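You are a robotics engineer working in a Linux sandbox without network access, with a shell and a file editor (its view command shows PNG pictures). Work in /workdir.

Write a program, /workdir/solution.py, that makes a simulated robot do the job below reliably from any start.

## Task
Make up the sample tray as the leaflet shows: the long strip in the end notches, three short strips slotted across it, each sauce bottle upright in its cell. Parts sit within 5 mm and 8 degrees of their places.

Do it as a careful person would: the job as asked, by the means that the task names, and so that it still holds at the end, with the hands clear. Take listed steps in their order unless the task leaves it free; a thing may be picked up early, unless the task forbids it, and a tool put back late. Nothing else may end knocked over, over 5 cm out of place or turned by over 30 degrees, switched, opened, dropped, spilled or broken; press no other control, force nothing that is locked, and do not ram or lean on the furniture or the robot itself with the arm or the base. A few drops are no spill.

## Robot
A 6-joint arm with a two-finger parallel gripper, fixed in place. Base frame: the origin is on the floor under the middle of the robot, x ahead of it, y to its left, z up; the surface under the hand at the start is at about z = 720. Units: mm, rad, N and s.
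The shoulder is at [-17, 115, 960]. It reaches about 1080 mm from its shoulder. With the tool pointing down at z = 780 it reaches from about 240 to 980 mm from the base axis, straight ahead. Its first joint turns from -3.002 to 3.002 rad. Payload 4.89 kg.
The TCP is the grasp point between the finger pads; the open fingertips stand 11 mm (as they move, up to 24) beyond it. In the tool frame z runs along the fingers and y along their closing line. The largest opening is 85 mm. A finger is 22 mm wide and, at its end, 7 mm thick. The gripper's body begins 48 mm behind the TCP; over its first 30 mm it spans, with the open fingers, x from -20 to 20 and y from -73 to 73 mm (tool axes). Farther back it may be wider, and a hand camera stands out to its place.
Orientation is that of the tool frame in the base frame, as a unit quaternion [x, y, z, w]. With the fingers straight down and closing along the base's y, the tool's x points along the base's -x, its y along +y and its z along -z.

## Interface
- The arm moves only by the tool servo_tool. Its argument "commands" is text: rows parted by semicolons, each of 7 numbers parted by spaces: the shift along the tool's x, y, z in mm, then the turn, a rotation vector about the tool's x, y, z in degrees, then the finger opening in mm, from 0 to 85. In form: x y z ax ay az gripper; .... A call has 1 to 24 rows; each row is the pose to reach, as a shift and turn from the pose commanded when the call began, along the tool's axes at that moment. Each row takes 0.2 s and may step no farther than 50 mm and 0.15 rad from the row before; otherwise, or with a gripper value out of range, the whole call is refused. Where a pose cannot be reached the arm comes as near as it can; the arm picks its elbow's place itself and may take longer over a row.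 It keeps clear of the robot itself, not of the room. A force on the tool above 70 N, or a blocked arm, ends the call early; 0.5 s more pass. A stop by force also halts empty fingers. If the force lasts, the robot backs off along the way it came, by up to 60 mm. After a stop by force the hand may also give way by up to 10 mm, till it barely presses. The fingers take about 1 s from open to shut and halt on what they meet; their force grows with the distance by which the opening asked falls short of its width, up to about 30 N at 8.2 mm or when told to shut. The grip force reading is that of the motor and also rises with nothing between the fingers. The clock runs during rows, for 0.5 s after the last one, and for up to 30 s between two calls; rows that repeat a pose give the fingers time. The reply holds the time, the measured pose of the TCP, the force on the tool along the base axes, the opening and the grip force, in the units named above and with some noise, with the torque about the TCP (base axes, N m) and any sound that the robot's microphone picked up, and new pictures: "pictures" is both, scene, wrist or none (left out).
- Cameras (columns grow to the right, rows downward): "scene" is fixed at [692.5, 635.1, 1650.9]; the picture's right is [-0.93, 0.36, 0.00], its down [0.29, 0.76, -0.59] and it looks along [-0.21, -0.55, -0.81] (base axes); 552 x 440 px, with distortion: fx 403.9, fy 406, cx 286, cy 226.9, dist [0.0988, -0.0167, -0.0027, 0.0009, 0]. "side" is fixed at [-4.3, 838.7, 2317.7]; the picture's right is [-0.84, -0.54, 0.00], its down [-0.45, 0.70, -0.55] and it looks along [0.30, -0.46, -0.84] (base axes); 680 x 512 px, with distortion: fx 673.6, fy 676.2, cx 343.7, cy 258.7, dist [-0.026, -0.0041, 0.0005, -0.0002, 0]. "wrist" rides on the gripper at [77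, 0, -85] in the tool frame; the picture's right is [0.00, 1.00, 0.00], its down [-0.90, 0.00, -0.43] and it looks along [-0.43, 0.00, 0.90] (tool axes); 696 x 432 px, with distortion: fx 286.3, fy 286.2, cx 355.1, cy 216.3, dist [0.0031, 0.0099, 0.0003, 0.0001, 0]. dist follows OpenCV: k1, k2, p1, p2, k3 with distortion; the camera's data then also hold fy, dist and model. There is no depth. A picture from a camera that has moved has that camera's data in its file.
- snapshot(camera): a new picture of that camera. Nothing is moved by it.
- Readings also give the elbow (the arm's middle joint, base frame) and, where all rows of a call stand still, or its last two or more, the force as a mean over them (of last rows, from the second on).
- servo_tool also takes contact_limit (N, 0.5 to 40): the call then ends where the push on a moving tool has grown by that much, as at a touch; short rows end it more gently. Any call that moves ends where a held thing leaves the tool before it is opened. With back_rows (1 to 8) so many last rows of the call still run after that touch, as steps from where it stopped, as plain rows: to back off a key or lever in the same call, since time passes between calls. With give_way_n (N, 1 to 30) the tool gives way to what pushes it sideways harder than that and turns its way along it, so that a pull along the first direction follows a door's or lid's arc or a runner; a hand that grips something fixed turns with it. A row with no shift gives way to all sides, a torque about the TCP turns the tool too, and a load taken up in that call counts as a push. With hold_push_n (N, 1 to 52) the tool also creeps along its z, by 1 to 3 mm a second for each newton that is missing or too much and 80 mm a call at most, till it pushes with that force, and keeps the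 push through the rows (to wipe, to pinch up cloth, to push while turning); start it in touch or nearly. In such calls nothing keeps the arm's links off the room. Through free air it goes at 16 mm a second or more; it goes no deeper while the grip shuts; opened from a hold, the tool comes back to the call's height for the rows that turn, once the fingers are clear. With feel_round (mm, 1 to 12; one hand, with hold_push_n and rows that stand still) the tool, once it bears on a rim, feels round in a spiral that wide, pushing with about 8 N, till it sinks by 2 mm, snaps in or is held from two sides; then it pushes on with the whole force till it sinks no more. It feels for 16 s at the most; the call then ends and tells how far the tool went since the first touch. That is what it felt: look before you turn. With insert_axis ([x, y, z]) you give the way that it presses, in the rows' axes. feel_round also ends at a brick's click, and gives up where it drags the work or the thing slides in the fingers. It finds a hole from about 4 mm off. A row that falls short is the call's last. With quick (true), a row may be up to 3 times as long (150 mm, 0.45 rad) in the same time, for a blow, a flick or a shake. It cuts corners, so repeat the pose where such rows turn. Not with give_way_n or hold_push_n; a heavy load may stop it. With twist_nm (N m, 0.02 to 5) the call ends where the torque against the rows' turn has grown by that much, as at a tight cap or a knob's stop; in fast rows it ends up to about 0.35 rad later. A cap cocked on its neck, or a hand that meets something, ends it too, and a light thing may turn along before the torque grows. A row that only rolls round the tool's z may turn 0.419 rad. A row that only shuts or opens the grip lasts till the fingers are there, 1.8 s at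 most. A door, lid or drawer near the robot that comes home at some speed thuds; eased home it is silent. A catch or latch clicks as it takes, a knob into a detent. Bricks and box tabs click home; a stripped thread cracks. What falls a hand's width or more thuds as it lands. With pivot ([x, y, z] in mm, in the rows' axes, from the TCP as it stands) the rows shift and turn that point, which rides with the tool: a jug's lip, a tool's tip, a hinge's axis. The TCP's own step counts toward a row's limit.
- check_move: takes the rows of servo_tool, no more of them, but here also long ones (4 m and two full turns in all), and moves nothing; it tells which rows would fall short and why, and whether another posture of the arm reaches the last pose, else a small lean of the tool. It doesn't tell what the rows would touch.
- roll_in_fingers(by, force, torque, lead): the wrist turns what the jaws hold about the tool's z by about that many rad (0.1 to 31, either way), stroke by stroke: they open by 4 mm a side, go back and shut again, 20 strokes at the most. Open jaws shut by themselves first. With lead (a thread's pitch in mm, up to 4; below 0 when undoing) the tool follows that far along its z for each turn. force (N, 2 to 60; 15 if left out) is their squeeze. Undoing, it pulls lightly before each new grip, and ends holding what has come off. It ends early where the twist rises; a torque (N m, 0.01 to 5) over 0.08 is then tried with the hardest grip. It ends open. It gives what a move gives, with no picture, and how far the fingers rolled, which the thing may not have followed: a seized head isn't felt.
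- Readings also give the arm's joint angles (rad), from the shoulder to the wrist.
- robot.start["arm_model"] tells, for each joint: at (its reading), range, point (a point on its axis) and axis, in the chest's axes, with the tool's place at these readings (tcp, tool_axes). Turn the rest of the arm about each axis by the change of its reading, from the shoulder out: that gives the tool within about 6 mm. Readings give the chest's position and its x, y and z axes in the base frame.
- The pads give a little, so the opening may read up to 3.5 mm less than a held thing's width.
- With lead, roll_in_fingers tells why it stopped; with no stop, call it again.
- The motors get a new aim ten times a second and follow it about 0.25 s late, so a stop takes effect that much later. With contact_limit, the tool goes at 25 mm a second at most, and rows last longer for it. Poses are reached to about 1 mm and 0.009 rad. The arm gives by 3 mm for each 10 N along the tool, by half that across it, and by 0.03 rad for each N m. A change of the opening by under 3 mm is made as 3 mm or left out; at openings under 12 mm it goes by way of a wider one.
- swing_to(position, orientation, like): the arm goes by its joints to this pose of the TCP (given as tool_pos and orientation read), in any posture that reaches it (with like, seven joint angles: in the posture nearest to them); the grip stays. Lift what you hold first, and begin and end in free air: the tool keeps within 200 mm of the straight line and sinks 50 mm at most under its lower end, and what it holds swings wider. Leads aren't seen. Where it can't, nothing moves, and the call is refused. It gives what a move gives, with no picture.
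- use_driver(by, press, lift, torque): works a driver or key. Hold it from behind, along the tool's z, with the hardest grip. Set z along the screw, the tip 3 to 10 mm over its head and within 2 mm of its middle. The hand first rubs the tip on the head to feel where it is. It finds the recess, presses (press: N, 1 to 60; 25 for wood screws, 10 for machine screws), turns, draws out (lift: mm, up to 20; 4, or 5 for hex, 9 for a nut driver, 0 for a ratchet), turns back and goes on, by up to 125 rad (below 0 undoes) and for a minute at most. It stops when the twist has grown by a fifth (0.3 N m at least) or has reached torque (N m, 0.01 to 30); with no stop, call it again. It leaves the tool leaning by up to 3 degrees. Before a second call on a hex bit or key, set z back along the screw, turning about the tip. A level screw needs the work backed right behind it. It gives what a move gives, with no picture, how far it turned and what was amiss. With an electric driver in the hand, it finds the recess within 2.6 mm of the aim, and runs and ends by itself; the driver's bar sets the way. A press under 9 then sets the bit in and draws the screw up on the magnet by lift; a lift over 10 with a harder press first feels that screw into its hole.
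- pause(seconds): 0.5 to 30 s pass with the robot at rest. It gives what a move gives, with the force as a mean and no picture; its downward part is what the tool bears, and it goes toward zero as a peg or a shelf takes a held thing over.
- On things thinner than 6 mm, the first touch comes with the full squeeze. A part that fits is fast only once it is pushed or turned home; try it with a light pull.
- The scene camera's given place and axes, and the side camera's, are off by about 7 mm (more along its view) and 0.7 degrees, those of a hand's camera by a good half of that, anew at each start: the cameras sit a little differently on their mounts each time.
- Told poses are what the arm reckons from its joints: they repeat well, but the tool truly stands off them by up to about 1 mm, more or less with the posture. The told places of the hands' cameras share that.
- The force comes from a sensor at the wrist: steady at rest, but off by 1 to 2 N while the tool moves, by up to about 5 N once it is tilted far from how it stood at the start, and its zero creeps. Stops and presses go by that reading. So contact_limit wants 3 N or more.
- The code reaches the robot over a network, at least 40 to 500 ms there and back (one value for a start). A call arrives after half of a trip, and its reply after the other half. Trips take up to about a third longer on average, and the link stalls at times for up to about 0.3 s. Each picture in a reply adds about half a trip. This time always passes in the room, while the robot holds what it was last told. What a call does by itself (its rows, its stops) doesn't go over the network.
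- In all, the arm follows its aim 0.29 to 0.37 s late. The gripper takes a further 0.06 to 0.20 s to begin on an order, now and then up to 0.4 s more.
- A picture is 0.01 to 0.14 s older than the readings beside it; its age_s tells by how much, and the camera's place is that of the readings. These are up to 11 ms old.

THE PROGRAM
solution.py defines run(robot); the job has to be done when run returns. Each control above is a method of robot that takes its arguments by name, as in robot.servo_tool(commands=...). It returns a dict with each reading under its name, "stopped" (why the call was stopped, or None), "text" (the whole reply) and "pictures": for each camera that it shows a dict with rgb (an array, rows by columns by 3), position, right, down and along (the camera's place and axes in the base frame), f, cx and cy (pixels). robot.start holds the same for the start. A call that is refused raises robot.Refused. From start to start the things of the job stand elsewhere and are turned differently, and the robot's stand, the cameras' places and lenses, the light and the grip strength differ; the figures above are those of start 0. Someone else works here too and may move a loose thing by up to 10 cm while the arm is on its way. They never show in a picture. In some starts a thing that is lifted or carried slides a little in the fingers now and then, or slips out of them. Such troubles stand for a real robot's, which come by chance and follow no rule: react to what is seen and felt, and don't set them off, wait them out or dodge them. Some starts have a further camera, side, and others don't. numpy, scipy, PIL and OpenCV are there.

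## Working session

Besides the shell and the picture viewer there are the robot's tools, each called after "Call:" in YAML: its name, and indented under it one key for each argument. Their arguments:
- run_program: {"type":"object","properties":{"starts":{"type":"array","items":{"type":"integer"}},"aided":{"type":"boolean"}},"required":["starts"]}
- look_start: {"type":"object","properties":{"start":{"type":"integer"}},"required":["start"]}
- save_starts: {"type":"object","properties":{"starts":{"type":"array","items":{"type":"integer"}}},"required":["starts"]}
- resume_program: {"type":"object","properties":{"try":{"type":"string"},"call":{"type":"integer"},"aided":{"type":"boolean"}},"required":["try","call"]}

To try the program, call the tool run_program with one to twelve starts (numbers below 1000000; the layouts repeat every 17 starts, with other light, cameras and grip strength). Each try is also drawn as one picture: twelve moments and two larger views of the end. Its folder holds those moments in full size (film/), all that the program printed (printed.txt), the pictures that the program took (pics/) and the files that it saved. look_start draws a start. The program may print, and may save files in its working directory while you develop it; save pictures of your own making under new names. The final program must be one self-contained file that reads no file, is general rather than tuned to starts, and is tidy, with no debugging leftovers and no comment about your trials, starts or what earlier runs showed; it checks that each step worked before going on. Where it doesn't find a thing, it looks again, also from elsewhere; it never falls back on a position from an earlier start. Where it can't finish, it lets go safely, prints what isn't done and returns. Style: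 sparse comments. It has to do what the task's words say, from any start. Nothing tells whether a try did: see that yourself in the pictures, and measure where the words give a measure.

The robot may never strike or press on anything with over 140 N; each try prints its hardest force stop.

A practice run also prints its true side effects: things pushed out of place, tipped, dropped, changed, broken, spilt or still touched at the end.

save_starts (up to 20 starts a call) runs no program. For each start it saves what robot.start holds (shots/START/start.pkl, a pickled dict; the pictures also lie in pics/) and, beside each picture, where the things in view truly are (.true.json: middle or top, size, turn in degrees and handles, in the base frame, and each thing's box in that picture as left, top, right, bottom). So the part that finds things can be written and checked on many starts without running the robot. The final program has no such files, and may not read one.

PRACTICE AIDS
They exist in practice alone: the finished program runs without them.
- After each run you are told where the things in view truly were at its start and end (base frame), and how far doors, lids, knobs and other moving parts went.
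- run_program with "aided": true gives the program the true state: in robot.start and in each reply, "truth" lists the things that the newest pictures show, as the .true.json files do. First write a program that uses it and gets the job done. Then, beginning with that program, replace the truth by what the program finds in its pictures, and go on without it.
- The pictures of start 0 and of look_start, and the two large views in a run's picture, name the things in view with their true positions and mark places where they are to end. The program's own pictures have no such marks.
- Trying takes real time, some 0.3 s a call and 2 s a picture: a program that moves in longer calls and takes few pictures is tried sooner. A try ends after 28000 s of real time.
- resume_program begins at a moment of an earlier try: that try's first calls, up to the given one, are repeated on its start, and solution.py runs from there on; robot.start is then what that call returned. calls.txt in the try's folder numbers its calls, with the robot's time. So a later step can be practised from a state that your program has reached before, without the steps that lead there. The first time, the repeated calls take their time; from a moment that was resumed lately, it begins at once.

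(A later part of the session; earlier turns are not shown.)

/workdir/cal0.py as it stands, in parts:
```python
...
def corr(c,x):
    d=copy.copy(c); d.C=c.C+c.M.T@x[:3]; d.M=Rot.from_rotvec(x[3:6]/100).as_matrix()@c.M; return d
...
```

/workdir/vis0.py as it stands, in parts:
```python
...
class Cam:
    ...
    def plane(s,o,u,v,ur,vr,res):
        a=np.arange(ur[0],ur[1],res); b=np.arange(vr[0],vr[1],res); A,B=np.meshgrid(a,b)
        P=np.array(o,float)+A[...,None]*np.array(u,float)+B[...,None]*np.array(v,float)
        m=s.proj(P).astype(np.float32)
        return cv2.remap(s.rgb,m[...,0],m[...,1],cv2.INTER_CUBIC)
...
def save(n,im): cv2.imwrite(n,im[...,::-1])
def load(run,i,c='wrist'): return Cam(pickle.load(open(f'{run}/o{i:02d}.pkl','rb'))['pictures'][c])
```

Call:
run_program:
  starts: [1,2,3,4,5,8]
  aided: true

```text
start 1: the program ran to its end; ended at 237 s after 124 calls; force stops 0; side effects: none; picture: runs/005_start1/film.png
truly, at the start (base frame, mm): long divider strip middle [615.0, 417.0, 763.0], turned 0.0 degrees; short divider strip middle [585.0, 467.0, 763.0], turned 0.0 degrees; short divider strip middle [585.0, 517.0, 763.0], turned 0.0 degrees; short divider strip middle [585.0, 567.0, 763.0], turned 0.0 degrees; red sauce bottle middle [563.0, 76.0, 794.0], turned 105.0 degrees; yellow sauce bottle middle [501.0, -109.0, 794.0], turned -95.0 degrees; green sauce bottle middle [548.0, -201.0, 794.0], turned 146.0 degrees; white sauce bottle middle [703.0, -19.0, 794.0], turned 24.0 degrees; red sauce bottle middle [637.0, -235.0, 794.0], turned 37.0 degrees; yellow sauce bottle middle [690.0, -88.0, 794.0], turned -90.0 degrees; green sauce bottle middle [620.0, -94.0, 794.0], turned -84.0 degrees; white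 sauce bottle middle [679.0, 51.0, 794.0], turned 176.0 degrees; bottle work board middle [625.0, 182.0, 733.0], turned -90.0 degrees; white sample tray middle [650.0, 182.0, 753.0], turned -90.0 degrees
truly, at the end (base frame, mm): long divider strip middle [650.0, 182.0, 765.0], turned 90.0 degrees; short divider strip middle [649.0, 135.0, 765.0], turned 0.0 degrees; short divider strip middle [650.0, 182.0, 765.0], turned 0.0 degrees; short divider strip middle [650.0, 229.0, 765.0], turned 0.0 degrees; red sauce bottle middle [674.0, 253.0, 798.0], turned 104.0 degrees; yellow sauce bottle middle [673.0, 206.0, 798.0], turned -95.0 degrees; green sauce bottle middle [675.0, 160.0, 798.0], turned 147.0 degrees; white sauce bottle middle [672.0, 111.0, 798.0], turned 24.0 degrees; red sauce bottle middle [625.0, 112.0, 798.0], turned 37.0 degrees; yellow sauce bottle middle [627.0, 159.0, 798.0], turned -90.0 degrees; green sauce bottle middle [627.0, 206.0, 798.0], turned -84.0 degrees; white sauce bottle middle [627.0, 252.0, 798.0], turned 175.0 degrees; white sample tray middle [650.0, 182.0, 753.0], turned -90.0 degrees; bottle work board middle [625.0, 182.0, 733.0], turned -90.0 degrees; sample tray leaflet middle [943.0, 89.0, 853.0], turned -76.0 degrees; rubber ball middle [710.0, -168.0, 754.0], turned -90.0 degrees
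stopped in row 18: the force on the tool changed by as much as was asked; the commanded pose now lies on the row's line, as far along as the tool got
@@ in yellow [-1.1 -0.4 44.3] yaw -90.0 tilt 0 gap 25.9 F [0.1, 0.2, 1.6] t 211.1 [628.0, 158.0, 798.0]
go [ 637. -235.  900.] err [ 0.6 -0.7 -0.3] [-0.   -0.34  0.11] F [0.1, -0.2, -0.3] [0.01, 0.01, 0.0] gap 50.4 0.0 t 217.6  pic 20
@@ hover red [  1.2   0.7 105.7] yaw 37.0 tilt 0 gap 50.4 F [0.1, -0.2, -0.3] t 217.6 [637.0, -235.0, 794.0]
@@ lift red [ 1.4 -0.2 44.4] yaw 37.0 tilt 0 gap 25.6 F [0.4, -0.1, -0.1] t 222.5 [636.0, -235.0, 940.0]
go [626.5 111.5 910. ] err [-1.  -0.3 -0.6] [-0.   -0.34  0.11] F [-0.6, -1.0, 0.5] [0.14, -0.08, 0.01] gap 25.6 27.1 t 227.8  pic 21
@@ over red [ 1.8 -0.2 44.4] yaw 37.0 tilt 0 gap 25.6 F [-0.6, -1.0, 0.5] t 227.8 [624.0, 111.0, 865.0]
go [626.5 111.5 840. ] err [-0.6 -0.3  2.4] [-0.   -0.34  0.11] F [-0.7, -0.3, 1.5] [0.04, -0.13, 0.02] gap 25.6 26.5 t 232.4 stopped in row 18: the force on the tool changed by as much as was asked; the commanded pose now lies on the row's line, as far along as the tool got 
t: 232.4
tool_pos: [625.9, 111.2, 842.4]
orientation: [-0.001, 1.0, 0.0, 0.003]
force: [-0.7, -0.3, 1.5]
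torque: [0.04, -0.13, 0.02]
finger_gap: 25.6
grip_force: 26.5
joint angles: [-0.04, 0.414, 0.0, 1.899, 2.32, 1.571, -0.042]
elbow: [231.1, -0.1, 1349.1]
joints allow a turn about the tool's z of: [2.967, -2.967]
chest position: [-0.1, 0.1, 960.1]
chest axes: [[1.0, 0.0, 0.0], [0.0, 1.0, 0.0], [0.0, 0.0, 1.0]]
stopped in row 18: the force on the tool changed by as much as was asked; the commanded pose now lies on the row's line, as far along as the tool got
@@ in red [ 1.2 -0.2 44.4] yaw 37.0 tilt 0 gap 25.6 F [-0.7, -0.3, 1.5] t 232.4 [625.0, 111.0, 798.0]
go [ 650.  182. 1000.] err [ 0.2 -0.1 -0.2] [-0.    0.11  0.  ] F [0.3, -0.6, 0.3] [0.09, 0.04, -0.02] gap 84.8 0.0 t 236.8  pic 22
@@ [('long d', [0.0, 0.0, 765.0], 0), ('short ', [-1.0, -47.0, 765.0], 0), ('short ', [0.0, 0.0, 765.0], 0), ('short ', [0.0, 47.0, 765.0], 0), ('red sa', [24.0, 71.0, 798.0], 0), ('yellow', [23.0, 24.0, 798.0], 0), ('green ', [25.0, -22.0, 798.0], 0), ('white ', [22.0, -71.0, 798.0], 0), ('red sa', [-25.0, -70.0, 798.0], 0), ('yellow', [-23.0, -23.0, 798.0], 0), ('green ', [-23.0, 24.0, 798.0], 0), ('white ', [-23.0, 70.0, 798.0], 0), ('white ', [0.0, 0.0, 753.0], 0), ('bottle', [-25.0, 0.0, 733.0], 0), ('sample', [293.0, -93.0, 853.0], 0), ('rubber', [60.0, -350.0, 754.0], 0)]

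start 2: the program ran to its end; ended at 264 s after 124 calls; force stops 0; side effects: none; picture: runs/005_start2/film.png
truly, at the start (base frame, mm): long divider strip middle [665.0, 317.0, 763.0], turned 0.0 degrees; short divider strip middle [635.0, 367.0, 763.0], turned 0.0 degrees; short divider strip middle [635.0, 417.0, 763.0], turned 0.0 degrees; short divider strip middle [635.0, 467.0, 763.0], turned 0.0 degrees; red sauce bottle middle [597.0, -65.0, 794.0], turned -179.0 degrees; yellow sauce bottle middle [537.0, -156.0, 794.0], turned 0.0 degrees; green sauce bottle middle [595.0, -325.0, 794.0], turned 166.0 degrees; white sauce bottle middle [528.0, -6.0, 794.0], turned 2.0 degrees; red sauce bottle middle [677.0, -292.0, 794.0], turned -143.0 degrees; yellow sauce bottle middle [741.0, -96.0, 794.0], turned 80.0 degrees; green sauce bottle middle [655.0, -188.0, 794.0], turned -90.0 degrees; white sauce bottle middle [578.0, 141.0, 794.0], turned 16.0 degrees; bottle work board middle [675.0, 82.0, 733.0], turned -90.0 degrees; white sample tray middle [700.0, 82.0, 753.0], turned -90.0 degrees
truly, at the end (base frame, mm): long divider strip middle [700.0, 82.0, 765.0], turned 90.0 degrees; short divider strip middle [700.0, 36.0, 765.0], turned -3.0 degrees; short divider strip middle [700.0, 82.0, 765.0], turned 0.0 degrees; short divider strip middle [699.0, 129.0, 765.0], turned 0.0 degrees; red sauce bottle middle [723.0, 154.0, 798.0], turned -179.0 degrees; yellow sauce bottle middle [724.0, 104.0, 798.0], turned 0.0 degrees; green sauce bottle middle [723.0, 59.0, 798.0], turned 166.0 degrees; white sauce bottle middle [723.0, 12.0, 798.0], turned 2.0 degrees; red sauce bottle middle [675.0, 15.0, 798.0], turned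 -136.0 degrees; yellow sauce bottle middle [676.0, 59.0, 798.0], turned 79.0 degrees; green sauce bottle middle [677.0, 106.0, 798.0], turned -90.0 degrees; white sauce bottle middle [676.0, 153.0, 798.0], turned 15.0 degrees; white sample tray middle [700.0, 82.0, 753.0], turned -90.0 degrees; bottle work board middle [675.0, 82.0, 733.0], turned -90.0 degrees; sample tray leaflet middle [1029.0, 17.0, 853.0], turned -72.0 degrees; rubber ball middle [760.0, -268.0, 754.0], turned -90.0 degrees
truly, parts that move: lid left corner tab turns from 85 (shut) to 0 (open) degrees: -0 at the start, -0 to -0 on the way, -0 at the end; lid left corner tab turns from 85 (shut) to 0 (open) degrees: -0 at the start, -0 to -0 on the way, -0 at the end
 in row 18: the force on the tool changed by as much as was asked; the commanded pose now lies on the row's line, as far along as the tool got
@@ in yellow [-0.5  0.3 44.8] yaw 80.0 tilt 0 gap 25.5 F [-0.3, 0.2, 1.9] t 235.7 [677.0, 59.0, 798.0]
go [ 677. -292.  900.] err [0.4 0.1 1.4] [-0.11 -0.34 -0.  ] F [-0.1, 0.2, 1.0] [-0.01, -0.03, 0.03] gap 49.9 0.0 t 244.4  pic 20
@@ hover red [1.000e+00 1.000e-01 1.074e+02] yaw -143.0 tilt 0 gap 49.9 F [-0.1, 0.2, 1.0] t 244.4 [677.0, -292.0, 794.0]
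@@ lift red [ 0.3  0.2 45.8] yaw -143.0 tilt 0 gap 25.5 F [-0.3, 0.5, -0.4] t 249.9 [677.0, -291.0, 940.0]
go [676.5  11.5 910. ] err [-0.3  0.1 -0.1] [-0.11 -0.34 -0.  ] F [0.2, 0.6, 0.3] [-0.08, 0.02, 0.01] gap 25.5 27.9 t 253.6  pic 21
@@ over red [ 1.5  0.5 45.9] yaw -143.0 tilt 0 gap 25.5 F [0.2, 0.6, 0.3] t 253.6 [675.0, 12.0, 864.0]
go [676.5  11.5 840. ] err [-0.6  0.   3.3] [-0.11 -0.34 -0.  ] F [0.0, 0.6, 1.4] [-0.05, -0.06, 0.01] gap 25.2 27.7 t 258.4 stopped in row 18: the force on the tool changed by as much as was asked; the commanded pose now lies on the row's line, as far along as the tool got 
t: 258.4
tool_pos: [675.9, 11.5, 843.3]
orientation: [0.0, 1.0, -0.001, 0.003]
force: [0.0, 0.6, 1.4]
torque: [-0.05, -0.06, 0.01]
finger_gap: 25.2
grip_force: 27.7
joint angles: [-0.201, 0.487, 0.0, 1.778, 2.271, 1.571, -0.201]
elbow: [256.0, -33.0, 1336.1]
joints allow a turn about the tool's z of: [3.142, -2.793]
chest position: [0.0, -0.1, 960.0]
chest axes: [[1.0, 0.0, 0.0], [0.0, 1.0, 0.0], [0.0, 0.0, 1.0]]
stopped in row 18: the force on the tool changed by as much as was asked; the commanded pose now lies on the row's line, as far along as the tool got
@@ in red [ 0.2  0.6 45.3] yaw -137.0 tilt 0 gap 25.2 F [0.0, 0.6, 1.4] t 258.4 [676.0, 12.0, 798.0]
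go [ 700.   82. 1000.] err [ 0.6  0.4 -0.7] [ 0.11 -0.    0.  ] F [-0.3, 0.0, 0.1] [0.0, -0.07, 0.0] gap 84.7 0.1 t 263.5  pic 22
@@ [('long d', [0.0, 0.0, 765.0], 0), ('short ', [0.0, -46.0, 765.0], 0), ('short ', [0.0, 0.0, 765.0], 0), ('short ', [-1.0, 47.0, 765.0], 0), ('red sa', [23.0, 72.0, 798.0], 0), ('yellow', [24.0, 22.0, 798.0], 0), ('green ', [23.0, -23.0, 798.0], 0), ('white ', [23.0, -70.0, 798.0], 0), ('red sa', [-25.0, -67.0, 798.0], 0), ('yellow', [-24.0, -23.0, 798.0], 0), ('green ', [-23.0, 24.0, 798.0], 0), ('white ', [-24.0, 71.0, 798.0], 0), ('white ', [0.0, 0.0, 753.0], 0), ('bottle', [-25.0, 0.0, 733.0], 0), ('sample', [329.0, -65.0, 853.0], 0), ('rubber', [60.0, -350.0, 754.0], 0)]

start 3: the program ran to its end; ended at 249 s after 124 calls; force stops 0; side effects: none; picture: runs/005_start3/film.png
truly, at the start (base frame, mm): long divider strip middle [615.0, 367.0, 763.0], turned 0.0 degrees; short divider strip middle [585.0, 417.0, 763.0], turned 0.0 degrees; short divider strip middle [585.0, 467.0, 763.0], turned 0.0 degrees; short divider strip middle [585.0, 517.0, 763.0], turned 0.0 degrees; red sauce bottle middle [494.0, 185.0, 794.0], turned 142.0 degrees; yellow sauce bottle middle [513.0, -77.0, 794.0], turned 120.0 degrees; green sauce bottle middle [528.0, -267.0, 794.0], turned 111.0 degrees; white sauce bottle middle [560.0, 35.0, 794.0], turned 94.0 degrees; red sauce bottle middle [605.0, -218.0, 794.0], turned -90.0 degrees; yellow sauce bottle middle [700.0, -47.0, 794.0], turned -129.0 degrees; green sauce bottle middle [580.0, -89.0, 794.0], turned -174.0 degrees; white sauce bottle middle [635.0, -18.0, 794.0], turned 170.0 degrees; white sample tray middle [650.0, 132.0, 753.0], turned -90.0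 degrees; bottle work board middle [625.0, 132.0, 733.0], turned -90.0 degrees
truly, at the end (base frame, mm): long divider strip middle [650.0, 132.0, 765.0], turned 90.0 degrees; short divider strip middle [650.0, 85.0, 765.0], turned 1.0 degrees; short divider strip middle [650.0, 132.0, 765.0], turned 7.0 degrees; short divider strip middle [650.0, 179.0, 765.0], turned 2.0 degrees; red sauce bottle middle [673.0, 202.0, 798.0], turned 143.0 degrees; yellow sauce bottle middle [673.0, 158.0, 798.0], turned 120.0 degrees; green sauce bottle middle [675.0, 114.0, 798.0], turned 110.0 degrees; white sauce bottle middle [674.0, 62.0, 798.0], turned 94.0 degrees; red sauce bottle middle [627.0, 60.0, 798.0], turned -84.0 degrees; yellow sauce bottle middle [626.0, 107.0, 798.0], turned -129.0 degrees; green sauce bottle middle [627.0, 156.0, 798.0], turned -174.0 degrees; white sauce bottle middle [628.0, 202.0, 798.0], turned 170.0 degrees; white sample tray middle [650.0, 132.0, 753.0], turned -90.0 degrees; bottle work board middle [625.0, 132.0, 733.0], turned -90.0 degrees; sample tray leaflet middle [990.0, 196.0, 853.0], turned -103.0 degrees; rubber ball middle [710.0, -218.0, 754.0], turned -90.0 degrees
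 0.0], [0.0, 1.0, 0.0], [0.0, 0.0, 1.0]]
stopped in row 18: the force on the tool changed by as much as was asked; the commanded pose now lies on the row's line, as far along as the tool got
@@ in yellow [ 0.3 -1.1 44.8] yaw -129.0 tilt 0 gap 25.5 F [0.8, 0.6, 0.5] t 222.6 [626.0, 107.0, 798.0]
go [ 605. -218.  900.] err [0.6 0.2 0.1] [0.11 0.11 0.  ] F [1.0, 0.4, -0.1] [-0.08, 0.14, 0.0] gap 50.5 0.0 t 229.4  pic 20
@@ hover red [  0.4  -0.4 106.1] yaw -90.0 tilt 0 gap 50.5 F [1.0, 0.4, -0.1] t 229.4 [605.0, -218.0, 794.0]
@@ lift red [ 0.1 -0.5 45.2] yaw -90.0 tilt 0 gap 26.1 F [0.6, 0.6, 0.0] t 234.3 [605.0, -218.0, 940.0]
go [626.5  61.5 910. ] err [0.4 0.  0.1] [0.11 0.   0.  ] F [0.1, 0.7, 0.1] [-0.12, 0.03, 0.0] gap 25.5 28.5 t 239.4  pic 21
@@ over red [-0.1 -0.6 45.1] yaw -84.0 tilt 0 gap 25.5 F [0.1, 0.7, 0.1] t 239.4 [627.0, 61.0, 865.0]
go [626.5  61.5 840. ] err [ 1.  -0.1  3.3] [0.11 0.   0.  ] F [0.8, 1.1, 1.2] [-0.2, 0.08, 0.01] gap 25.5 28.9 t 244.0 stopped in row 18: the force on the tool changed by as much as was asked; the commanded pose now lies on the row's line, as far along as the tool got 
t: 244.0
tool_pos: [627.5, 61.4, 843.3]
orientation: [0.0, 1.0, 0.001, 0.0]
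force: [0.8, 1.1, 1.2]
torque: [-0.2, 0.08, 0.01]
finger_gap: 25.5
grip_force: 28.9
joint angles: [-0.129, 0.403, 0.0, 1.913, 2.316, 1.569, -0.129]
elbow: [226.1, -14.9, 1350.9]
joints allow a turn about the tool's z of: [3.142, -2.793]
chest position: [0.1, -0.0, 960.0]
chest axes: [[1.0, 0.0, 0.0], [0.0, 1.0, 0.0], [0.0, 0.0, 1.0]]
stopped in row 18: the force on the tool changed by as much as was asked; the commanded pose now lies on the row's line, as far along as the tool got
@@ in red [ 0.5 -0.5 45.3] yaw -84.0 tilt 0 gap 25.5 F [0.8, 1.1, 1.2] t 244.0 [627.0, 61.0, 798.0]
go [ 650.  132. 1000.] err [-0.9  0.8 -0.1] [0. 0. 0.] F [0.1, -0.3, -0.6] [0.02, 0.03, 0.0] gap 85.3 0.0 t 248.5  pic 22
@@ [('long d', [0.0, 0.0, 765.0], 0), ('short ', [0.0, -47.0, 765.0], 1), ('short ', [0.0, 0.0, 765.0], 0), ('short ', [0.0, 47.0, 765.0], 0), ('red sa', [23.0, 70.0, 798.0], 0), ('yellow', [23.0, 26.0, 798.0], 0), ('green ', [25.0, -18.0, 798.0], 0), ('white ', [24.0, -70.0, 798.0], 0), ('red sa', [-23.0, -72.0, 798.0], 0), ('yellow', [-24.0, -25.0, 798.0], 0), ('green ', [-23.0, 24.0, 798.0], 0), ('white ', [-22.0, 70.0, 798.0], 0), ('white ', [0.0, 0.0, 753.0], 0), ('bottle', [-25.0, 0.0, 733.0], 0), ('sample', [340.0, 64.0, 853.0], 0), ('rubber', [60.0, -350.0, 754.0], 0)]

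start 4: the program ran to its end; ended at 241 s after 124 calls; force stops 0; side effects: none; picture: runs/005_start4/film.png
truly, at the start (base frame, mm): long divider strip middle [665.0, 417.0, 763.0], turned 0.0 degrees; short divider strip middle [635.0, 467.0, 763.0], turned 0.0 degrees; short divider strip middle [635.0, 517.0, 763.0], turned 0.0 degrees; short divider strip middle [635.0, 567.0, 763.0], turned 0.0 degrees; red sauce bottle middle [592.0, 208.0, 794.0], turned 108.0 degrees; yellow sauce bottle middle [555.0, -93.0, 794.0], turned -113.0 degrees; green sauce bottle middle [626.0, -265.0, 782.0], turned -78.0 degrees; white sauce bottle middle [738.0, 5.0, 794.0], turned -46.0 degrees; red sauce bottle middle [685.0, -198.0, 794.0], turned 77.0 degrees; yellow sauce bottle middle [756.0, -96.0, 794.0], turned -175.0 degrees; green sauce bottle middle [625.0, -133.0, 794.0], turned 169.0 degrees; white sauce bottle middle [551.0, 127.0, 794.0], turned 98.0 degrees; bottle work board middle [675.0, 182.0, 733.0], turned -90.0 degrees; white sample tray middle [700.0, 182.0, 753.0], turned -90.0 degrees
truly, at the end (base frame, mm): long divider strip middle [700.0, 182.0, 765.0], turned 90.0 degrees; short divider strip middle [701.0, 135.0, 765.0], turned 0.0 degrees; short divider strip middle [700.0, 182.0, 765.0], turned -3.0 degrees; short divider strip middle [700.0, 229.0, 765.0], turned 0.0 degrees; red sauce bottle middle [724.0, 252.0, 798.0], turned 108.0 degrees; yellow sauce bottle middle [725.0, 203.0, 798.0], turned -114.0 degrees; green sauce bottle middle [722.0, 159.0, 798.0], turned -78.0 degrees; white sauce bottle middle [724.0, 111.0, 798.0], turned -46.0 degrees; red sauce bottle middle [678.0, 111.0,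 798.0], turned 77.0 degrees; yellow sauce bottle middle [675.0, 161.0, 798.0], turned -174.0 degrees; green sauce bottle middle [678.0, 205.0, 798.0], turned 169.0 degrees; white sauce bottle middle [677.0, 253.0, 798.0], turned 99.0 degrees; white sample tray middle [700.0, 182.0, 753.0], turned -90.0 degrees; bottle work board middle [675.0, 182.0, 733.0], turned -90.0 degrees; sample tray leaflet middle [1032.0, 279.0, 853.0], turned -102.0 degrees; rubber ball middle [760.0, -168.0, 754.0], turned -90.0 degrees
, 0.0, 1.0]]
stopped in row 18: the force on the tool changed by as much as was asked; the commanded pose now lies on the row's line, as far along as the tool got
@@ in yellow [ 0.4  0.6 45.5] yaw -175.0 tilt 0 gap 25.9 F [0.8, 0.2, 1.0] t 217.1 [676.0, 159.0, 798.0]
go [ 685. -198.  900.] err [-0.7 -0.6 -0.1] [ 0.    0.34 -0.23] F [1.0, 0.0, 0.4] [0.0, 0.15, 0.03] gap 50.3 0.1 t 223.5  pic 20
@@ hover red [ -1.3   0.6 105.9] yaw 77.0 tilt 0 gap 50.3 F [1.0, 0.0, 0.4] t 223.5 [685.0, -198.0, 794.0]
@@ lift red [-1.3  0.  45.1] yaw 77.0 tilt 0 gap 25.2 F [0.1, -0.1, -0.3] t 228.4 [685.0, -198.0, 940.0]
go [676.5 111.5 910. ] err [ 0.5 -0.3 -0.1] [ 0.    0.23 -0.23] F [0.8, 0.2, 0.2] [-0.02, 0.11, 0.01] gap 25.2 35.7 t 231.9  pic 21
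@@ over red [-1.2 -0.2 44.9] yaw 77.0 tilt 0 gap 25.2 F [0.8, 0.2, 0.2] t 231.9 [678.0, 111.0, 865.0]
go [676.5 111.5 840. ] err [ 0.4 -0.5  2.7] [ 0.    0.23 -0.23] F [0.5, -0.5, 1.1] [0.06, 0.08, 0.02] gap 25.2 35.1 t 236.5 stopped in row 18: the force on the tool changed by as much as was asked; the commanded pose now lies on the row's line, as far along as the tool got 
t: 236.5
tool_pos: [676.9, 111.0, 842.7]
orientation: [0.002, 1.0, 0.0, -0.002]
force: [0.5, -0.5, 1.1]
torque: [0.06, 0.08, 0.02]
finger_gap: 25.2
grip_force: 35.1
joint angles: [-0.037, 0.511, 0.0, 1.738, 2.244, 1.571, -0.033]
elbow: [267.9, -1.0, 1331.0]
joints allow a turn about the tool's z of: [2.967, -2.967]
chest position: [-0.1, -0.1, 959.9]
chest axes: [[1.0, 0.0, 0.0], [0.0, 1.0, 0.0], [0.0, 0.0, 1.0]]
stopped in row 18: the force on the tool changed by as much as was asked; the commanded pose now lies on the row's line, as far along as the tool got
@@ in red [-1.3  0.  44.7] yaw 77.0 tilt 0 gap 25.2 F [0.5, -0.5, 1.1] t 236.5 [678.0, 111.0, 798.0]
go [ 700.  182. 1000.] err [-0.6  0.1  0.3] [-0.   -0.11  0.  ] F [0.8, -0.9, 0.7] [0.12, 0.09, 0.0] gap 85.1 0.1 t 241.3  pic 22
@@ [('long d', [0.0, 0.0, 765.0], 0), ('short ', [1.0, -47.0, 765.0], 0), ('short ', [0.0, 0.0, 765.0], 0), ('short ', [0.0, 47.0, 765.0], 0), ('red sa', [24.0, 70.0, 798.0], 0), ('yellow', [25.0, 21.0, 798.0], 0), ('green ', [22.0, -23.0, 798.0], 0), ('white ', [24.0, -71.0, 798.0], 0), ('red sa', [-22.0, -71.0, 798.0], 0), ('yellow', [-25.0, -21.0, 798.0], 0), ('green ', [-22.0, 23.0, 798.0], 0), ('white ', [-23.0, 71.0, 798.0], 0), ('white ', [0.0, 0.0, 753.0], 0), ('bottle', [-25.0, 0.0, 733.0], 0), ('sample', [332.0, 97.0, 853.0], 0), ('rubber', [60.0, -350.0, 754.0], 0)]

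start 5: the program ran to its end; ended at 243 s after 124 calls; force stops 0; side effects: none; picture: runs/005_start5/film.png
truly, at the start (base frame, mm): long divider strip middle [765.0, 417.0, 763.0], turned 0.0 degrees; short divider strip middle [735.0, 467.0, 763.0], turned 0.0 degrees; short divider strip middle [735.0, 517.0, 763.0], turned 0.0 degrees; short divider strip middle [735.0, 567.0, 763.0], turned 0.0 degrees; red sauce bottle middle [682.0, 181.0, 794.0], turned 34.0 degrees; yellow sauce bottle middle [633.0, -98.0, 794.0], turned 66.0 degrees; green sauce bottle middle [709.0, -260.0, 782.0], turned -2.0 degrees; white sauce bottle middle [635.0, 268.0, 794.0], turned 106.0 degrees; red sauce bottle middle [790.0, -224.0, 794.0], turned -143.0 degrees; yellow sauce bottle middle [746.0, 17.0, 794.0], turned 9.0 degrees; green sauce bottle middle [755.0, -88.0, 794.0], turned -90.0 degrees; white sauce bottle middle [648.0, 106.0, 794.0], turned -16.0 degrees
truly, at the end (base frame, mm): long divider strip middle [800.0, 182.0, 765.0], turned 90.0 degrees; short divider strip middle [800.0, 134.0, 765.0], turned 0.0 degrees; short divider strip middle [801.0, 182.0, 765.0], turned 0.0 degrees; short divider strip middle [800.0, 228.0, 765.0], turned 0.0 degrees; red sauce bottle middle [823.0, 253.0, 798.0], turned 33.0 degrees; yellow sauce bottle middle [824.0, 205.0, 798.0], turned 66.0 degrees; green sauce bottle middle [823.0, 159.0, 798.0], turned -2.0 degrees; white sauce bottle middle [823.0, 110.0, 798.0], turned 105.0 degrees; red sauce bottle middle [777.0, 111.0, 798.0], turned -143.0 degrees; yellow sauce bottle middle [776.0, 159.0, 798.0], turned 8.0 degrees; green sauce bottle middle [776.0, 206.0, 798.0],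 turned -90.0 degrees; white sauce bottle middle [777.0, 252.0, 798.0], turned -16.0 degrees; white sample tray middle [800.0, 182.0, 753.0], turned -90.0 degrees; bottle work board middle [775.0, 182.0, 733.0], turned -90.0 degrees; sample tray leaflet middle [1117.0, 168.0, 853.0], turned -94.0 degrees; rubber ball middle [860.0, -168.0, 754.0], turned -90.0 degrees
truly, parts that move: lid left corner tab turns from 85 (shut) to 0 (open) degrees: -0 at the start, -0 to -0 on the way, -0 at the end; lid left corner tab turns from 85 (shut) to 0 (open) degrees: -0 at the start, -0 to -0 on the way, -0 at the end
]]
stopped in row 18: the force on the tool changed by as much as was asked; the commanded pose now lies on the row's line, as far along as the tool got
@@ in yellow [-0.9 -1.1 44.3] yaw 9.0 tilt 0 gap 25.5 F [-0.3, 0.1, 1.7] t 217.6 [777.0, 157.0, 798.0]
go [ 790. -224.  900.] err [ 0.5  0.8 -0.3] [ 0.11 -0.23 -0.23] F [-0.1, -0.1, 0.6] [0.02, -0.02, 0.0] gap 50.2 0.1 t 224.5  pic 20
@@ hover red [  0.9  -1.  105.7] yaw -143.0 tilt 0 gap 50.2 F [-0.1, -0.1, 0.6] t 224.5 [790.0, -224.0, 794.0]
@@ lift red [ 0.4 -0.8 44. ] yaw -143.0 tilt 0 gap 25.5 F [0.0, 0.0, -0.2] t 229.9 [790.0, -224.0, 940.0]
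go [776.5 111.5 910. ] err [ 0.3  0.  -0.8] [ 0.11 -0.11 -0.23] F [-0.2, 0.4, 0.1] [-0.08, -0.02, 0.01] gap 25.5 36.8 t 233.5  pic 21
@@ over red [ 0.9 -0.6 44.2] yaw -143.0 tilt 0 gap 25.5 F [-0.2, 0.4, 0.1] t 233.5 [776.0, 111.0, 865.0]
go [776.5 111.5 840. ] err [0.5 0.4 2. ] [ 0.11 -0.23 -0.23] F [0.0, 0.2, 1.1] [-0.03, 0.01, 0.02] gap 25.5 37.0 t 238.1 stopped in row 18: the force on the tool changed by as much as was asked; the commanded pose now lies on the row's line, as far along as the tool got 
t: 238.1
tool_pos: [777.0, 111.9, 842.0]
orientation: [0.002, 1.0, 0.001, 0.002]
force: [0.0, 0.2, 1.1]
torque: [-0.03, 0.01, 0.02]
finger_gap: 25.5
grip_force: 37.0
joint angles: [-0.031, 0.705, 0.0, 1.401, 2.108, 1.569, -0.028]
elbow: [335.2, -1.9, 1284.1]
joints allow a turn about the tool's z of: [2.967, -2.967]
chest position: [-0.1, -0.1, 960.0]
chest axes: [[1.0, 0.0, 0.0], [0.0, 1.0, 0.0], [0.0, 0.0, 1.0]]
stopped in row 18: the force on the tool changed by as much as was asked; the commanded pose now lies on the row's line, as far along as the tool got
@@ in red [ 0.2 -1.  44. ] yaw -142.0 tilt 0 gap 25.5 F [0.0, 0.2, 1.1] t 238.1 [777.0, 111.0, 798.0]
go [ 800.  182. 1000.] err [ 0.3  0.4 -0.1] [0.   0.11 0.  ] F [0.2, 0.1, 0.4] [-0.02, 0.03, -0.01] gap 85.1 0.0 t 242.9  pic 22
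@@ [('long d', [0.0, 0.0, 765.0], 0), ('short ', [0.0, -48.0, 765.0], 0), ('short ', [1.0, 0.0, 765.0], 0), ('short ', [0.0, 46.0, 765.0], 0), ('red sa', [23.0, 71.0, 798.0], 0), ('yellow', [24.0, 23.0, 798.0], 0), ('green ', [23.0, -23.0, 798.0], 0), ('white ', [23.0, -72.0, 798.0], 0), ('red sa', [-23.0, -71.0, 798.0], 0), ('yellow', [-24.0, -23.0, 798.0], 0), ('green ', [-24.0, 24.0, 798.0], 0), ('white ', [-23.0, 70.0, 798.0], 0), ('white ', [0.0, 0.0, 753.0], 0), ('bottle', [-25.0, 0.0, 733.0], 0), ('sample', [317.0, -14.0, 853.0], 0), ('rubber', [60.0, -350.0, 754.0], 0)]

start 8: the program ran to its end; ended at 247 s after 124 calls; force stops 0; side effects: none; picture: runs/005_start8/film.png
truly, at the start (base frame, mm): long divider strip middle [715.0, 367.0, 763.0], turned 0.0 degrees; short divider strip middle [685.0, 417.0, 763.0], turned 0.0 degrees; short divider strip middle [685.0, 467.0, 763.0], turned 0.0 degrees; short divider strip middle [685.0, 517.0, 763.0], turned 0.0 degrees; red sauce bottle middle [705.0, -61.0, 794.0], turned -23.0 degrees; yellow sauce bottle middle [620.0, -138.0, 794.0], turned -90.0 degrees; green sauce bottle middle [646.0, -246.0, 794.0], turned -132.0 degrees; white sauce bottle middle [641.0, 88.0, 794.0], turned 6.0 degrees; red sauce bottle middle [675.0, -317.0, 782.0], turned 122.0 degrees; yellow sauce bottle middle [781.0, -146.0, 794.0], turned 96.0 degrees; green sauce bottle middle [716.0, -188.0, 794.0], turned -61.0 degrees; white sauce bottle middle [795.0, -6.0, 794.0], turned -134.0 degrees; white sample tray middle [750.0, 132.0, 753.0], turned -90.0 degrees; bottle work board middle [725.0, 132.0, 733.0], turned -90.0 degrees
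truly, at the end (base frame, mm): long divider strip middle [750.0, 133.0, 765.0], turned 90.0 degrees; short divider strip middle [750.0, 86.0, 765.0], turned -3.0 degrees; short divider strip middle [750.0, 133.0, 765.0], turned 4.0 degrees; short divider strip middle [750.0, 180.0, 765.0], turned -3.0 degrees; red sauce bottle middle [772.0, 204.0, 798.0], turned -24.0 degrees; yellow sauce bottle middle [773.0, 157.0, 798.0], turned -90.0 degrees; green sauce bottle middle [775.0, 112.0, 798.0], turned -133.0 degrees; white sauce bottle middle [773.0, 60.0, 798.0], turned 6.0 degrees; red sauce bottle middle [725.0, 65.0, 798.0], turned 121.0 degrees; yellow sauce bottle middle [725.0, 109.0, 798.0], turned 96.0 degrees; green sauce bottle middle [725.0, 159.0, 798.0], turned -62.0 degrees; white sauce bottle middle [726.0, 203.0, 798.0], turned -134.0 degrees; white sample tray middle [750.0, 132.0, 753.0], turned -90.0 degrees; bottle work board middle [725.0, 132.0, 733.0], turned -90.0 degrees; sample tray leaflet middle [1037.0, 208.0, 853.0], turned -101.0 degrees; rubber ball middle [810.0, -218.0, 754.0], turned -90.0 degrees
.0]]
stopped in row 18: the force on the tool changed by as much as was asked; the commanded pose now lies on the row's line, as far along as the tool got
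@@ in yellow [ 1.2 -0.3 45.1] yaw 96.0 tilt 0 gap 25.7 F [0.3, -1.0, 1.0] t 218.9 [726.0, 108.0, 798.0]
go [ 675. -317.  900.] err [-0.3 -0.2  0.2] [ 0.   -0.11  0.23] F [-0.2, -0.9, 0.4] [0.13, -0.05, 0.01] gap 49.9 0.1 t 227.4  pic 20
@@ hover red [-1.000e-01  2.000e-01  1.182e+02] yaw 122.0 tilt 0 gap 49.9 F [-0.2, -0.9, 0.4] t 227.4 [675.0, -317.0, 782.0]
@@ lift red [-0.3 -0.2 44.1] yaw 122.0 tilt 0 gap 26.1 F [0.5, -1.3, -0.7] t 232.6 [675.0, -317.0, 941.0]
go [726.5  61.5 910. ] err [-0.3  0.2 -0.3] [ 0.   -0.11  0.11] F [0.6, -1.0, 0.0] [0.14, 0.07, 0.01] gap 26.1 38.2 t 238.0  pic 21
@@ over red [-0.7 -0.7 44.7] yaw 122.0 tilt 0 gap 26.1 F [0.6, -1.0, 0.0] t 238.0 [727.0, 61.0, 865.0]
go [726.5  61.5 840. ] err [-0.8 -0.1  2.8] [0.   0.   0.11] F [0.1, -0.6, 0.9] [0.09, 0.01, 0.02] gap 26.1 39.5 t 242.6 stopped in row 18: the force on the tool changed by as much as was asked; the commanded pose now lies on the row's line, as far along as the tool got 
t: 242.6
tool_pos: [725.7, 61.4, 842.8]
orientation: [-0.001, 1.0, 0.0, 0.0]
force: [0.1, -0.6, 0.9]
torque: [0.09, 0.01, 0.02]
finger_gap: 26.1
grip_force: 39.5
joint angles: [-0.11, 0.59, 0.0, 1.604, 2.194, 1.571, -0.112]
elbow: [296.0, -19.0, 1313.0]
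joints allow a turn about the tool's z of: [3.142, -2.793]
chest position: [0.0, 0.0, 960.1]
chest axes: [[1.0, 0.0, 0.0], [0.0, 1.0, 0.0], [0.0, 0.0, 1.0]]
stopped in row 18: the force on the tool changed by as much as was asked; the commanded pose now lies on the row's line, as far along as the tool got
@@ in red [-0.3 -0.4 44.8] yaw 122.0 tilt 0 gap 26.1 F [0.1, -0.6, 0.9] t 242.6 [726.0, 61.0, 798.0]
go [ 750.  132. 1000.] err [ 0.5  0.5 -0.7] [0. 0. 0.] F [-0.3, -1.0, 0.5] [0.15, -0.06, 0.02] gap 85.0 0.0 t 246.7  pic 22
@@ [('long d', [0.0, 1.0, 765.0], 0), ('short ', [0.0, -46.0, 765.0], 0), ('short ', [0.0, 1.0, 765.0], 0), ('short ', [0.0, 48.0, 765.0], 0), ('red sa', [22.0, 72.0, 798.0], 0), ('yellow', [23.0, 25.0, 798.0], 0), ('green ', [25.0, -20.0, 798.0], 0), ('white ', [23.0, -72.0, 798.0], 0), ('red sa', [-25.0, -67.0, 798.0], 0), ('yellow', [-25.0, -23.0, 798.0], 0), ('green ', [-25.0, 27.0, 798.0], 0), ('white ', [-24.0, 71.0, 798.0], 0), ('white ', [0.0, 0.0, 753.0], 0), ('bottle', [-25.0, 0.0, 733.0], 0), ('sample', [287.0, 76.0, 853.0], 0), ('rubber', [60.0, -350.0, 754.0], 0)]
```

```bash
cd /workdir; for s in 3 8; do echo == $s; grep '^@@' runs/005_start$s/printed.txt | grep -v hover | grep -v "\[('" | sed 's/@@ //; s/ F \[.*\] t / t /' | cut -c1-110; done; grep -c "MOVED\|LOST" runs/005*/printed.txt; for s in 1 2 4 5; do echo == $s; grep '^@@ over' runs/005_start$s/printed.txt | awk '{$1="";$2="";print}' | sed 's/ gap.*//' | tr '\n' ';'; done
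```

```text
== 3
lift long [-0.8 -1.4 33.9] yaw 0.0 tilt 0 gap 2.9 t 12.2 [615.0, 366.0, 896.0]
over long [ 0.9 -0.2 33.9] yaw 90.0 tilt 0 gap 2.9 t 16.6 [650.0, 131.0, 811.0]
over short [20.  -0.7 34.6] yaw 0.0 tilt 0 gap 2.9 t 35.6 [650.0, 84.0, 827.0]
over short [21.  -1.  31.8] yaw 0.0 tilt 0 gap 2.9 t 55.6 [649.0, 131.0, 830.0]
over short [21.  -0.9 31.7] yaw 0.0 tilt 0 gap 2.9 t 78.0 [649.0, 178.0, 830.0]
lift red [-0.5 -0.4 44.9] yaw 142.0 tilt 0 gap 25.5 t 96.2 [494.0, 185.0, 940.0]
over red [ 0.6 -1.2 45.1] yaw 142.0 tilt 0 gap 25.5 t 99.2 [673.0, 202.0, 865.0]
in red [ 0.6 -1.  45.1] yaw 142.0 tilt 0 gap 25.5 t 103.8 [673.0, 202.0, 798.0]
lift yellow [ 0.4  0.4 45.7] yaw 120.0 tilt 1 gap 26.1 t 115.3 [514.0, -77.0, 940.0]
over yellow [ 0.6 -0.7 46. ] yaw 120.0 tilt 1 gap 26.1 t 120.4 [673.0, 154.0, 864.0]
in yellow [ 0.6 -0.5 46.1] yaw 120.0 tilt 1 gap 26.1 t 124.9 [673.0, 155.0, 798.0]
lift green [-0.9  0.1 46.8] yaw 111.0 tilt 0 gap 25.5 t 136.8 [528.0, -267.0, 940.0]
over green [-1.7 -0.6 46.2] yaw 111.0 tilt 0 gap 25.5 t 142.2 [675.0, 108.0, 864.0]
in green [-1.4 -0.1 46.4] yaw 111.0 tilt 0 gap 25.5 t 146.8 [675.0, 108.0, 798.0]
lift white [-0.  -0.9 44.9] yaw 94.0 tilt 0 gap 26.1 t 157.7 [559.0, 34.0, 940.0]
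over white [ 0.3 -0.4 45. ] yaw 94.0 tilt 0 gap 26.1 t 160.2 [673.0, 61.0, 865.0]
in white [-0.5 -0.1 45.3] yaw 94.0 tilt 0 gap 26.1 t 164.9 [674.0, 61.0, 798.0]
lift white [-0.7 -0.1 44.7] yaw 170.0 tilt 0 gap 25.5 t 175.3 [635.0, -18.0, 940.0]
over white [-0.5 -1.  45. ] yaw 170.0 tilt 0 gap 25.5 t 178.4 [628.0, 202.0, 865.0]
in white [-1.  -0.8 45.1] yaw 170.0 tilt 0 gap 25.5 t 183.1 [628.0, 202.0, 798.0]
lift green [-1.1 -0.7 45.2] yaw -174.0 tilt 0 gap 25.5 t 194.8 [580.0, -89.0, 940.0]
over green [-0.9 -1.  45.9] yaw -174.0 tilt 0 gap 25.5 t 199.7 [627.0, 155.0, 864.0]
in green [-0.5  0.1 45.2] yaw -174.0 tilt 0 gap 25.5 t 204.3 [627.0, 156.0, 798.0]
lift yellow [-0.4 -0.8 44.7] yaw -129.0 tilt 0 gap 25.5 t 215.2 [700.0, -48.0, 940.0]
over yellow [ 0.3 -0.6 44.8] yaw -129.0 tilt 0 gap 25.5 t 217.9 [626.0, 107.0, 865.0]
in yellow [ 0.3 -1.1 44.8] yaw -129.0 tilt 0 gap 25.5 t 222.6 [626.0, 107.0, 798.0]
lift red [ 0.1 -0.5 45.2] yaw -90.0 tilt 0 gap 26.1 t 234.3 [605.0, -218.0, 940.0]
over red [-0.1 -0.6 45.1] yaw -84.0 tilt 0 gap 25.5 t 239.4 [627.0, 61.0, 865.0]
in red [ 0.5 -0.5 45.3] yaw -84.0 tilt 0 gap 25.5 t 244.0 [627.0, 61.0, 798.0]
== 8
lift long [ 0.2 -0.  33.3] yaw 0.0 tilt 0 gap 2.7 t 11.0 [715.0, 367.0, 897.0]
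over long [ 0.5  0.  33.2] yaw 90.0 tilt 0 gap 2.7 t 15.3 [750.0, 131.0, 812.0]
over short [19.  -0.4 32.9] yaw 0.0 tilt 0 gap 2.7 t 34.3 [751.0, 84.0, 829.0]
over short [21.1  0.1 32.9] yaw 0.0 tilt 0 gap 2.7 t 53.5 [749.0, 132.0, 829.0]
over short [21.6 -0.  34. ] yaw 0.0 tilt 0 gap 2.7 t 76.3 [749.0, 179.0, 828.0]
lift red [ 1.  -0.  44.6] yaw -23.0 tilt 0 gap 25.7 t 93.3 [704.0, -61.0, 940.0]
over red [ 0.3 -0.7 44.7] yaw -23.0 tilt 0 gap 25.7 t 96.7 [773.0, 202.0, 865.0]
in red [ 0.5  0.1 44.8] yaw -23.0 tilt 0 gap 25.7 t 101.4 [773.0, 203.0, 798.0]
lift yellow [ 2.2 -0.2 43.8] yaw -90.0 tilt 0 gap 26.1 t 113.1 [619.0, -139.0, 940.0]
over yellow [ 1.9 -0.5 44.2] yaw -90.0 tilt 0 gap 26.1 t 116.6 [772.0, 155.0, 865.0]
in yellow [ 0.9 -0.5 44.1] yaw -90.0 tilt 0 gap 26.1 t 121.2 [773.0, 155.0, 798.0]
lift green [-1.7 -0.  43.8] yaw -132.0 tilt 0 gap 25.4 t 133.1 [646.0, -246.0, 941.0]
over green [-2.  -0.  44.2] yaw -132.0 tilt 0 gap 25.4 t 137.6 [775.0, 107.0, 866.0]
in green [-1.3 -0.6 44.4] yaw -132.0 tilt 0 gap 25.4 t 142.2 [775.0, 107.0, 798.0]
lift white [ 0.3 -0.8 44.9] yaw 6.0 tilt 0 gap 25.7 t 154.0 [640.0, 88.0, 940.0]
over white [-0.7  0.  44.7] yaw 6.0 tilt 0 gap 25.7 t 156.7 [774.0, 62.0, 865.0]
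in white [-0.5 -1.1 44.8] yaw 6.0 tilt 0 gap 25.7 t 161.2 [774.0, 61.0, 798.0]
lift white [ 0.2  0.  45.1] yaw -134.0 tilt 0 gap 25.4 t 171.2 [794.0, -6.0, 940.0]
over white [ 0.1 -0.1 45.2] yaw -134.0 tilt 0 gap 25.4 t 174.1 [726.0, 203.0, 865.0]
in white [-0.1  0.3 45.1] yaw -134.0 tilt 0 gap 25.4 t 178.7 [726.0, 203.0, 798.0]
lift green [ 1.2  0.  44.7] yaw -62.0 tilt 0 gap 26.1 t 191.9 [716.0, -188.0, 940.0]
over green [ 1.2 -0.4 44.5] yaw -62.0 tilt 0 gap 26.1 t 195.6 [726.0, 155.0, 865.0]
in green [ 1.  -0.5 45. ] yaw -62.0 tilt 0 gap 26.1 t 200.2 [726.0, 155.0, 798.0]
lift yellow [ 0.9 -0.4 45.3] yaw 96.0 tilt 0 gap 25.7 t 211.1 [781.0, -146.0, 940.0]
over yellow [ 0.6 -0.3 44.9] yaw 96.0 tilt 0 gap 25.7 t 214.2 [726.0, 108.0, 865.0]
in yellow [ 1.2 -0.3 45.1] yaw 96.0 tilt 0 gap 25.7 t 218.9 [726.0, 108.0, 798.0]
lift red [-0.3 -0.2 44.1] yaw 122.0 tilt 0 gap 26.1 t 232.6 [675.0, -317.0, 941.0]
over red [-0.7 -0.7 44.7] yaw 122.0 tilt 0 gap 26.1 t 238.0 [727.0, 61.0, 865.0]
in red [-0.3 -0.4 44.8] yaw 122.0 tilt 0 gap 26.1 t 242.6 [726.0, 61.0, 798.0]
runs/005_start1/printed.txt:0
runs/005_start2/printed.txt:0
runs/005_start3/printed.txt:0
runs/005_start4/printed.txt:0
runs/005_start5/printed.txt:0
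runs/005_start8/printed.txt:0
== 1
  long [ 0.2 0.2 33.3] yaw 90.0 tilt 0;  short [19.4 -0.2 33. ] yaw 0.0 tilt 0;  short [20.6 0.1 33.1] yaw 0.0 tilt 0;  short [19.8 0.2 33.8] yaw 0.0 tilt 0;  red [-0.9 0.1 44.6] yaw 105.0 tilt 0;  yellow [ 0.7 0.4 46.3] yaw -95.0 tilt 0;  green [ 0.3 0.5 44.4] yaw 146.0 tilt 0;  white [-0.2 -0.6 44.3] yaw 24.0 tilt 0;  white [ 0.4 -0.4 44.7] yaw 176.0 tilt 0;  green [-2. -0.4 44.3] yaw -84.0 tilt 0;  yellow [-1. 0. 43.8] yaw -90.0 tilt 0;  red [ 1.8 -0.2 44.4] yaw 37.0 tilt 0;== 2
  long [-0.9 0.1 33.1] yaw 90.0 tilt 0;  short [18.2 -0.2 33.1] yaw 0.0 tilt 0;  short [18.3 0.3 32.5] yaw 0.0 tilt 0;  short [20.9 0. 33.4] yaw 0.0 tilt 0;  red [-0.3 -0.3 45.1] yaw -178.0 tilt 0;  yellow [-1. 0.1 45.9] yaw 0.0 tilt 0;  green [ 0.7 -0.1 44.9] yaw 166.0 tilt 0;  white [-0.6 0.6 44.9] yaw 2.0 tilt 0;  white [-0.6 0.3 44.7] yaw 16.0 tilt 1;  green [-0.4 0. 44.6] yaw -90.0 tilt 0;  yellow [ 0. 0.3 45. ] yaw 80.0 tilt 0;  red [ 1.5 0.5 45.9] yaw -143.0 tilt 0;== 4
  long [ 0.8 -0.4 32.9] yaw 90.0 tilt 0;  short [19.3 0. 32.7] yaw 0.0 tilt 0;  short [19.1 -0.2 32. ] yaw 0.0 tilt 0;  short [20.7 -0. 34.4] yaw 0.0 tilt 0;  red [-0. 0.4 45. ] yaw 108.0 tilt 0;  yellow [-1.2 -0.9 44.9] yaw -113.0 tilt 0;  green [ 1.1 -0.4 46.1] yaw -78.0 tilt 0;  white [-0.7 -0.2 44.6] yaw -46.0 tilt 0;  white [-0.1 -0.3 45.4] yaw 98.0 tilt 0;  green [-0.7 -0.1 44.9] yaw 169.0 tilt 0;  yellow [ 0.7 -0.1 45.4] yaw -175.0 tilt 0;  red [-1.2 -0.2 44.9] yaw 77.0 tilt 0;== 5
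  long [ 1.2 0.4 33.7] yaw 90.0 tilt 0;  short [20.1 -0.2 32.4] yaw 0.0 tilt 0;  short [20. -0.1 32. ] yaw 0.0 tilt 0;  short [19.6 -0.1 32.1] yaw 0.0 tilt 0;  red [ 0.1 -0.9 44. ] yaw 34.0 tilt 0;  yellow [-0.5 -0.8 46. ] yaw 66.0 tilt 0;  green [ 1.3 -0.5 46.3] yaw -2.0 tilt 1;  white [ 0.2 -0.1 47.8] yaw 105.0 tilt 0;  white [-0.8 -0.2 45.1] yaw -16.0 tilt 0;  green [ 0.5 -0.1 43.8] yaw -90.0 tilt 0;  yellow [-1. -1.1 43.6] yaw 9.0 tilt 0;  red [ 0.9 -0.6 44.2] yaw -143.0 tilt 0;
```

```bash
cd /workdir; cat > t3.py <<'E'
from cal0 import *
x=np.load('x2.npy')
r='runs/004_start2'
out=[]
def st(c,o,u,v): 
    im=c.plane(o,u,v,(-105,105),(-5,5),0.125); out.append(im); out.append(im[:4]*0)
c=corr(load(r,9),x); st(c,[701-47,82,772.6],[0,1,0],[1,0,0]); st(c,[701+47,82,772.6],[0,1,0],[1,0,0]); st(c,[701,82-94,772.6],[1,0,0],[0,1,0])
c=corr(load('runs/003_start2',3),x); st(c,[700-47,82,772.6],[0,1,0],[1,0,0]); st(c,[700+47,82,772.6],[0,1,0],[1,0,0]);st(c,[700,82+94,772.6],[1,0,0],[0,1,0]);st(c,[700,82-94,772.6],[1,0,0],[0,1,0])
c=corr(load(r,5),x); st(c,[665,317,790.6],[1,0,0],[0,1,0]); st(c,[635,367,790.6],[1,0,0],[0,1,0]);st(c,[635,417,790.6],[1,0,0],[0,1,0])
c=corr(load(r,6),x); st(c,[665,317,790.6],[1,0,0],[0,1,0]); st(c,[635,367,790.6],[1,0,0],[0,1,0])
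c=corr(load(r,12),x); st(c,[635,367,790.6],[1,0,0],[0,1,0])
for s,o in ((7,[800,182,774]),(16,[750,132,774])):
    c=Cam(pickle.load(open(f'shots/{s}/start.pkl','rb'))['pictures']['wrist']); out.append(c.plane(np.array(o)-[47,0,0],[0,1,0],[1,0,0],(-105,105),(-15,15),0.125))
save('pics/m.png',np.vstack(out))
E
python3 t3.py
```

```text
(no output)
```

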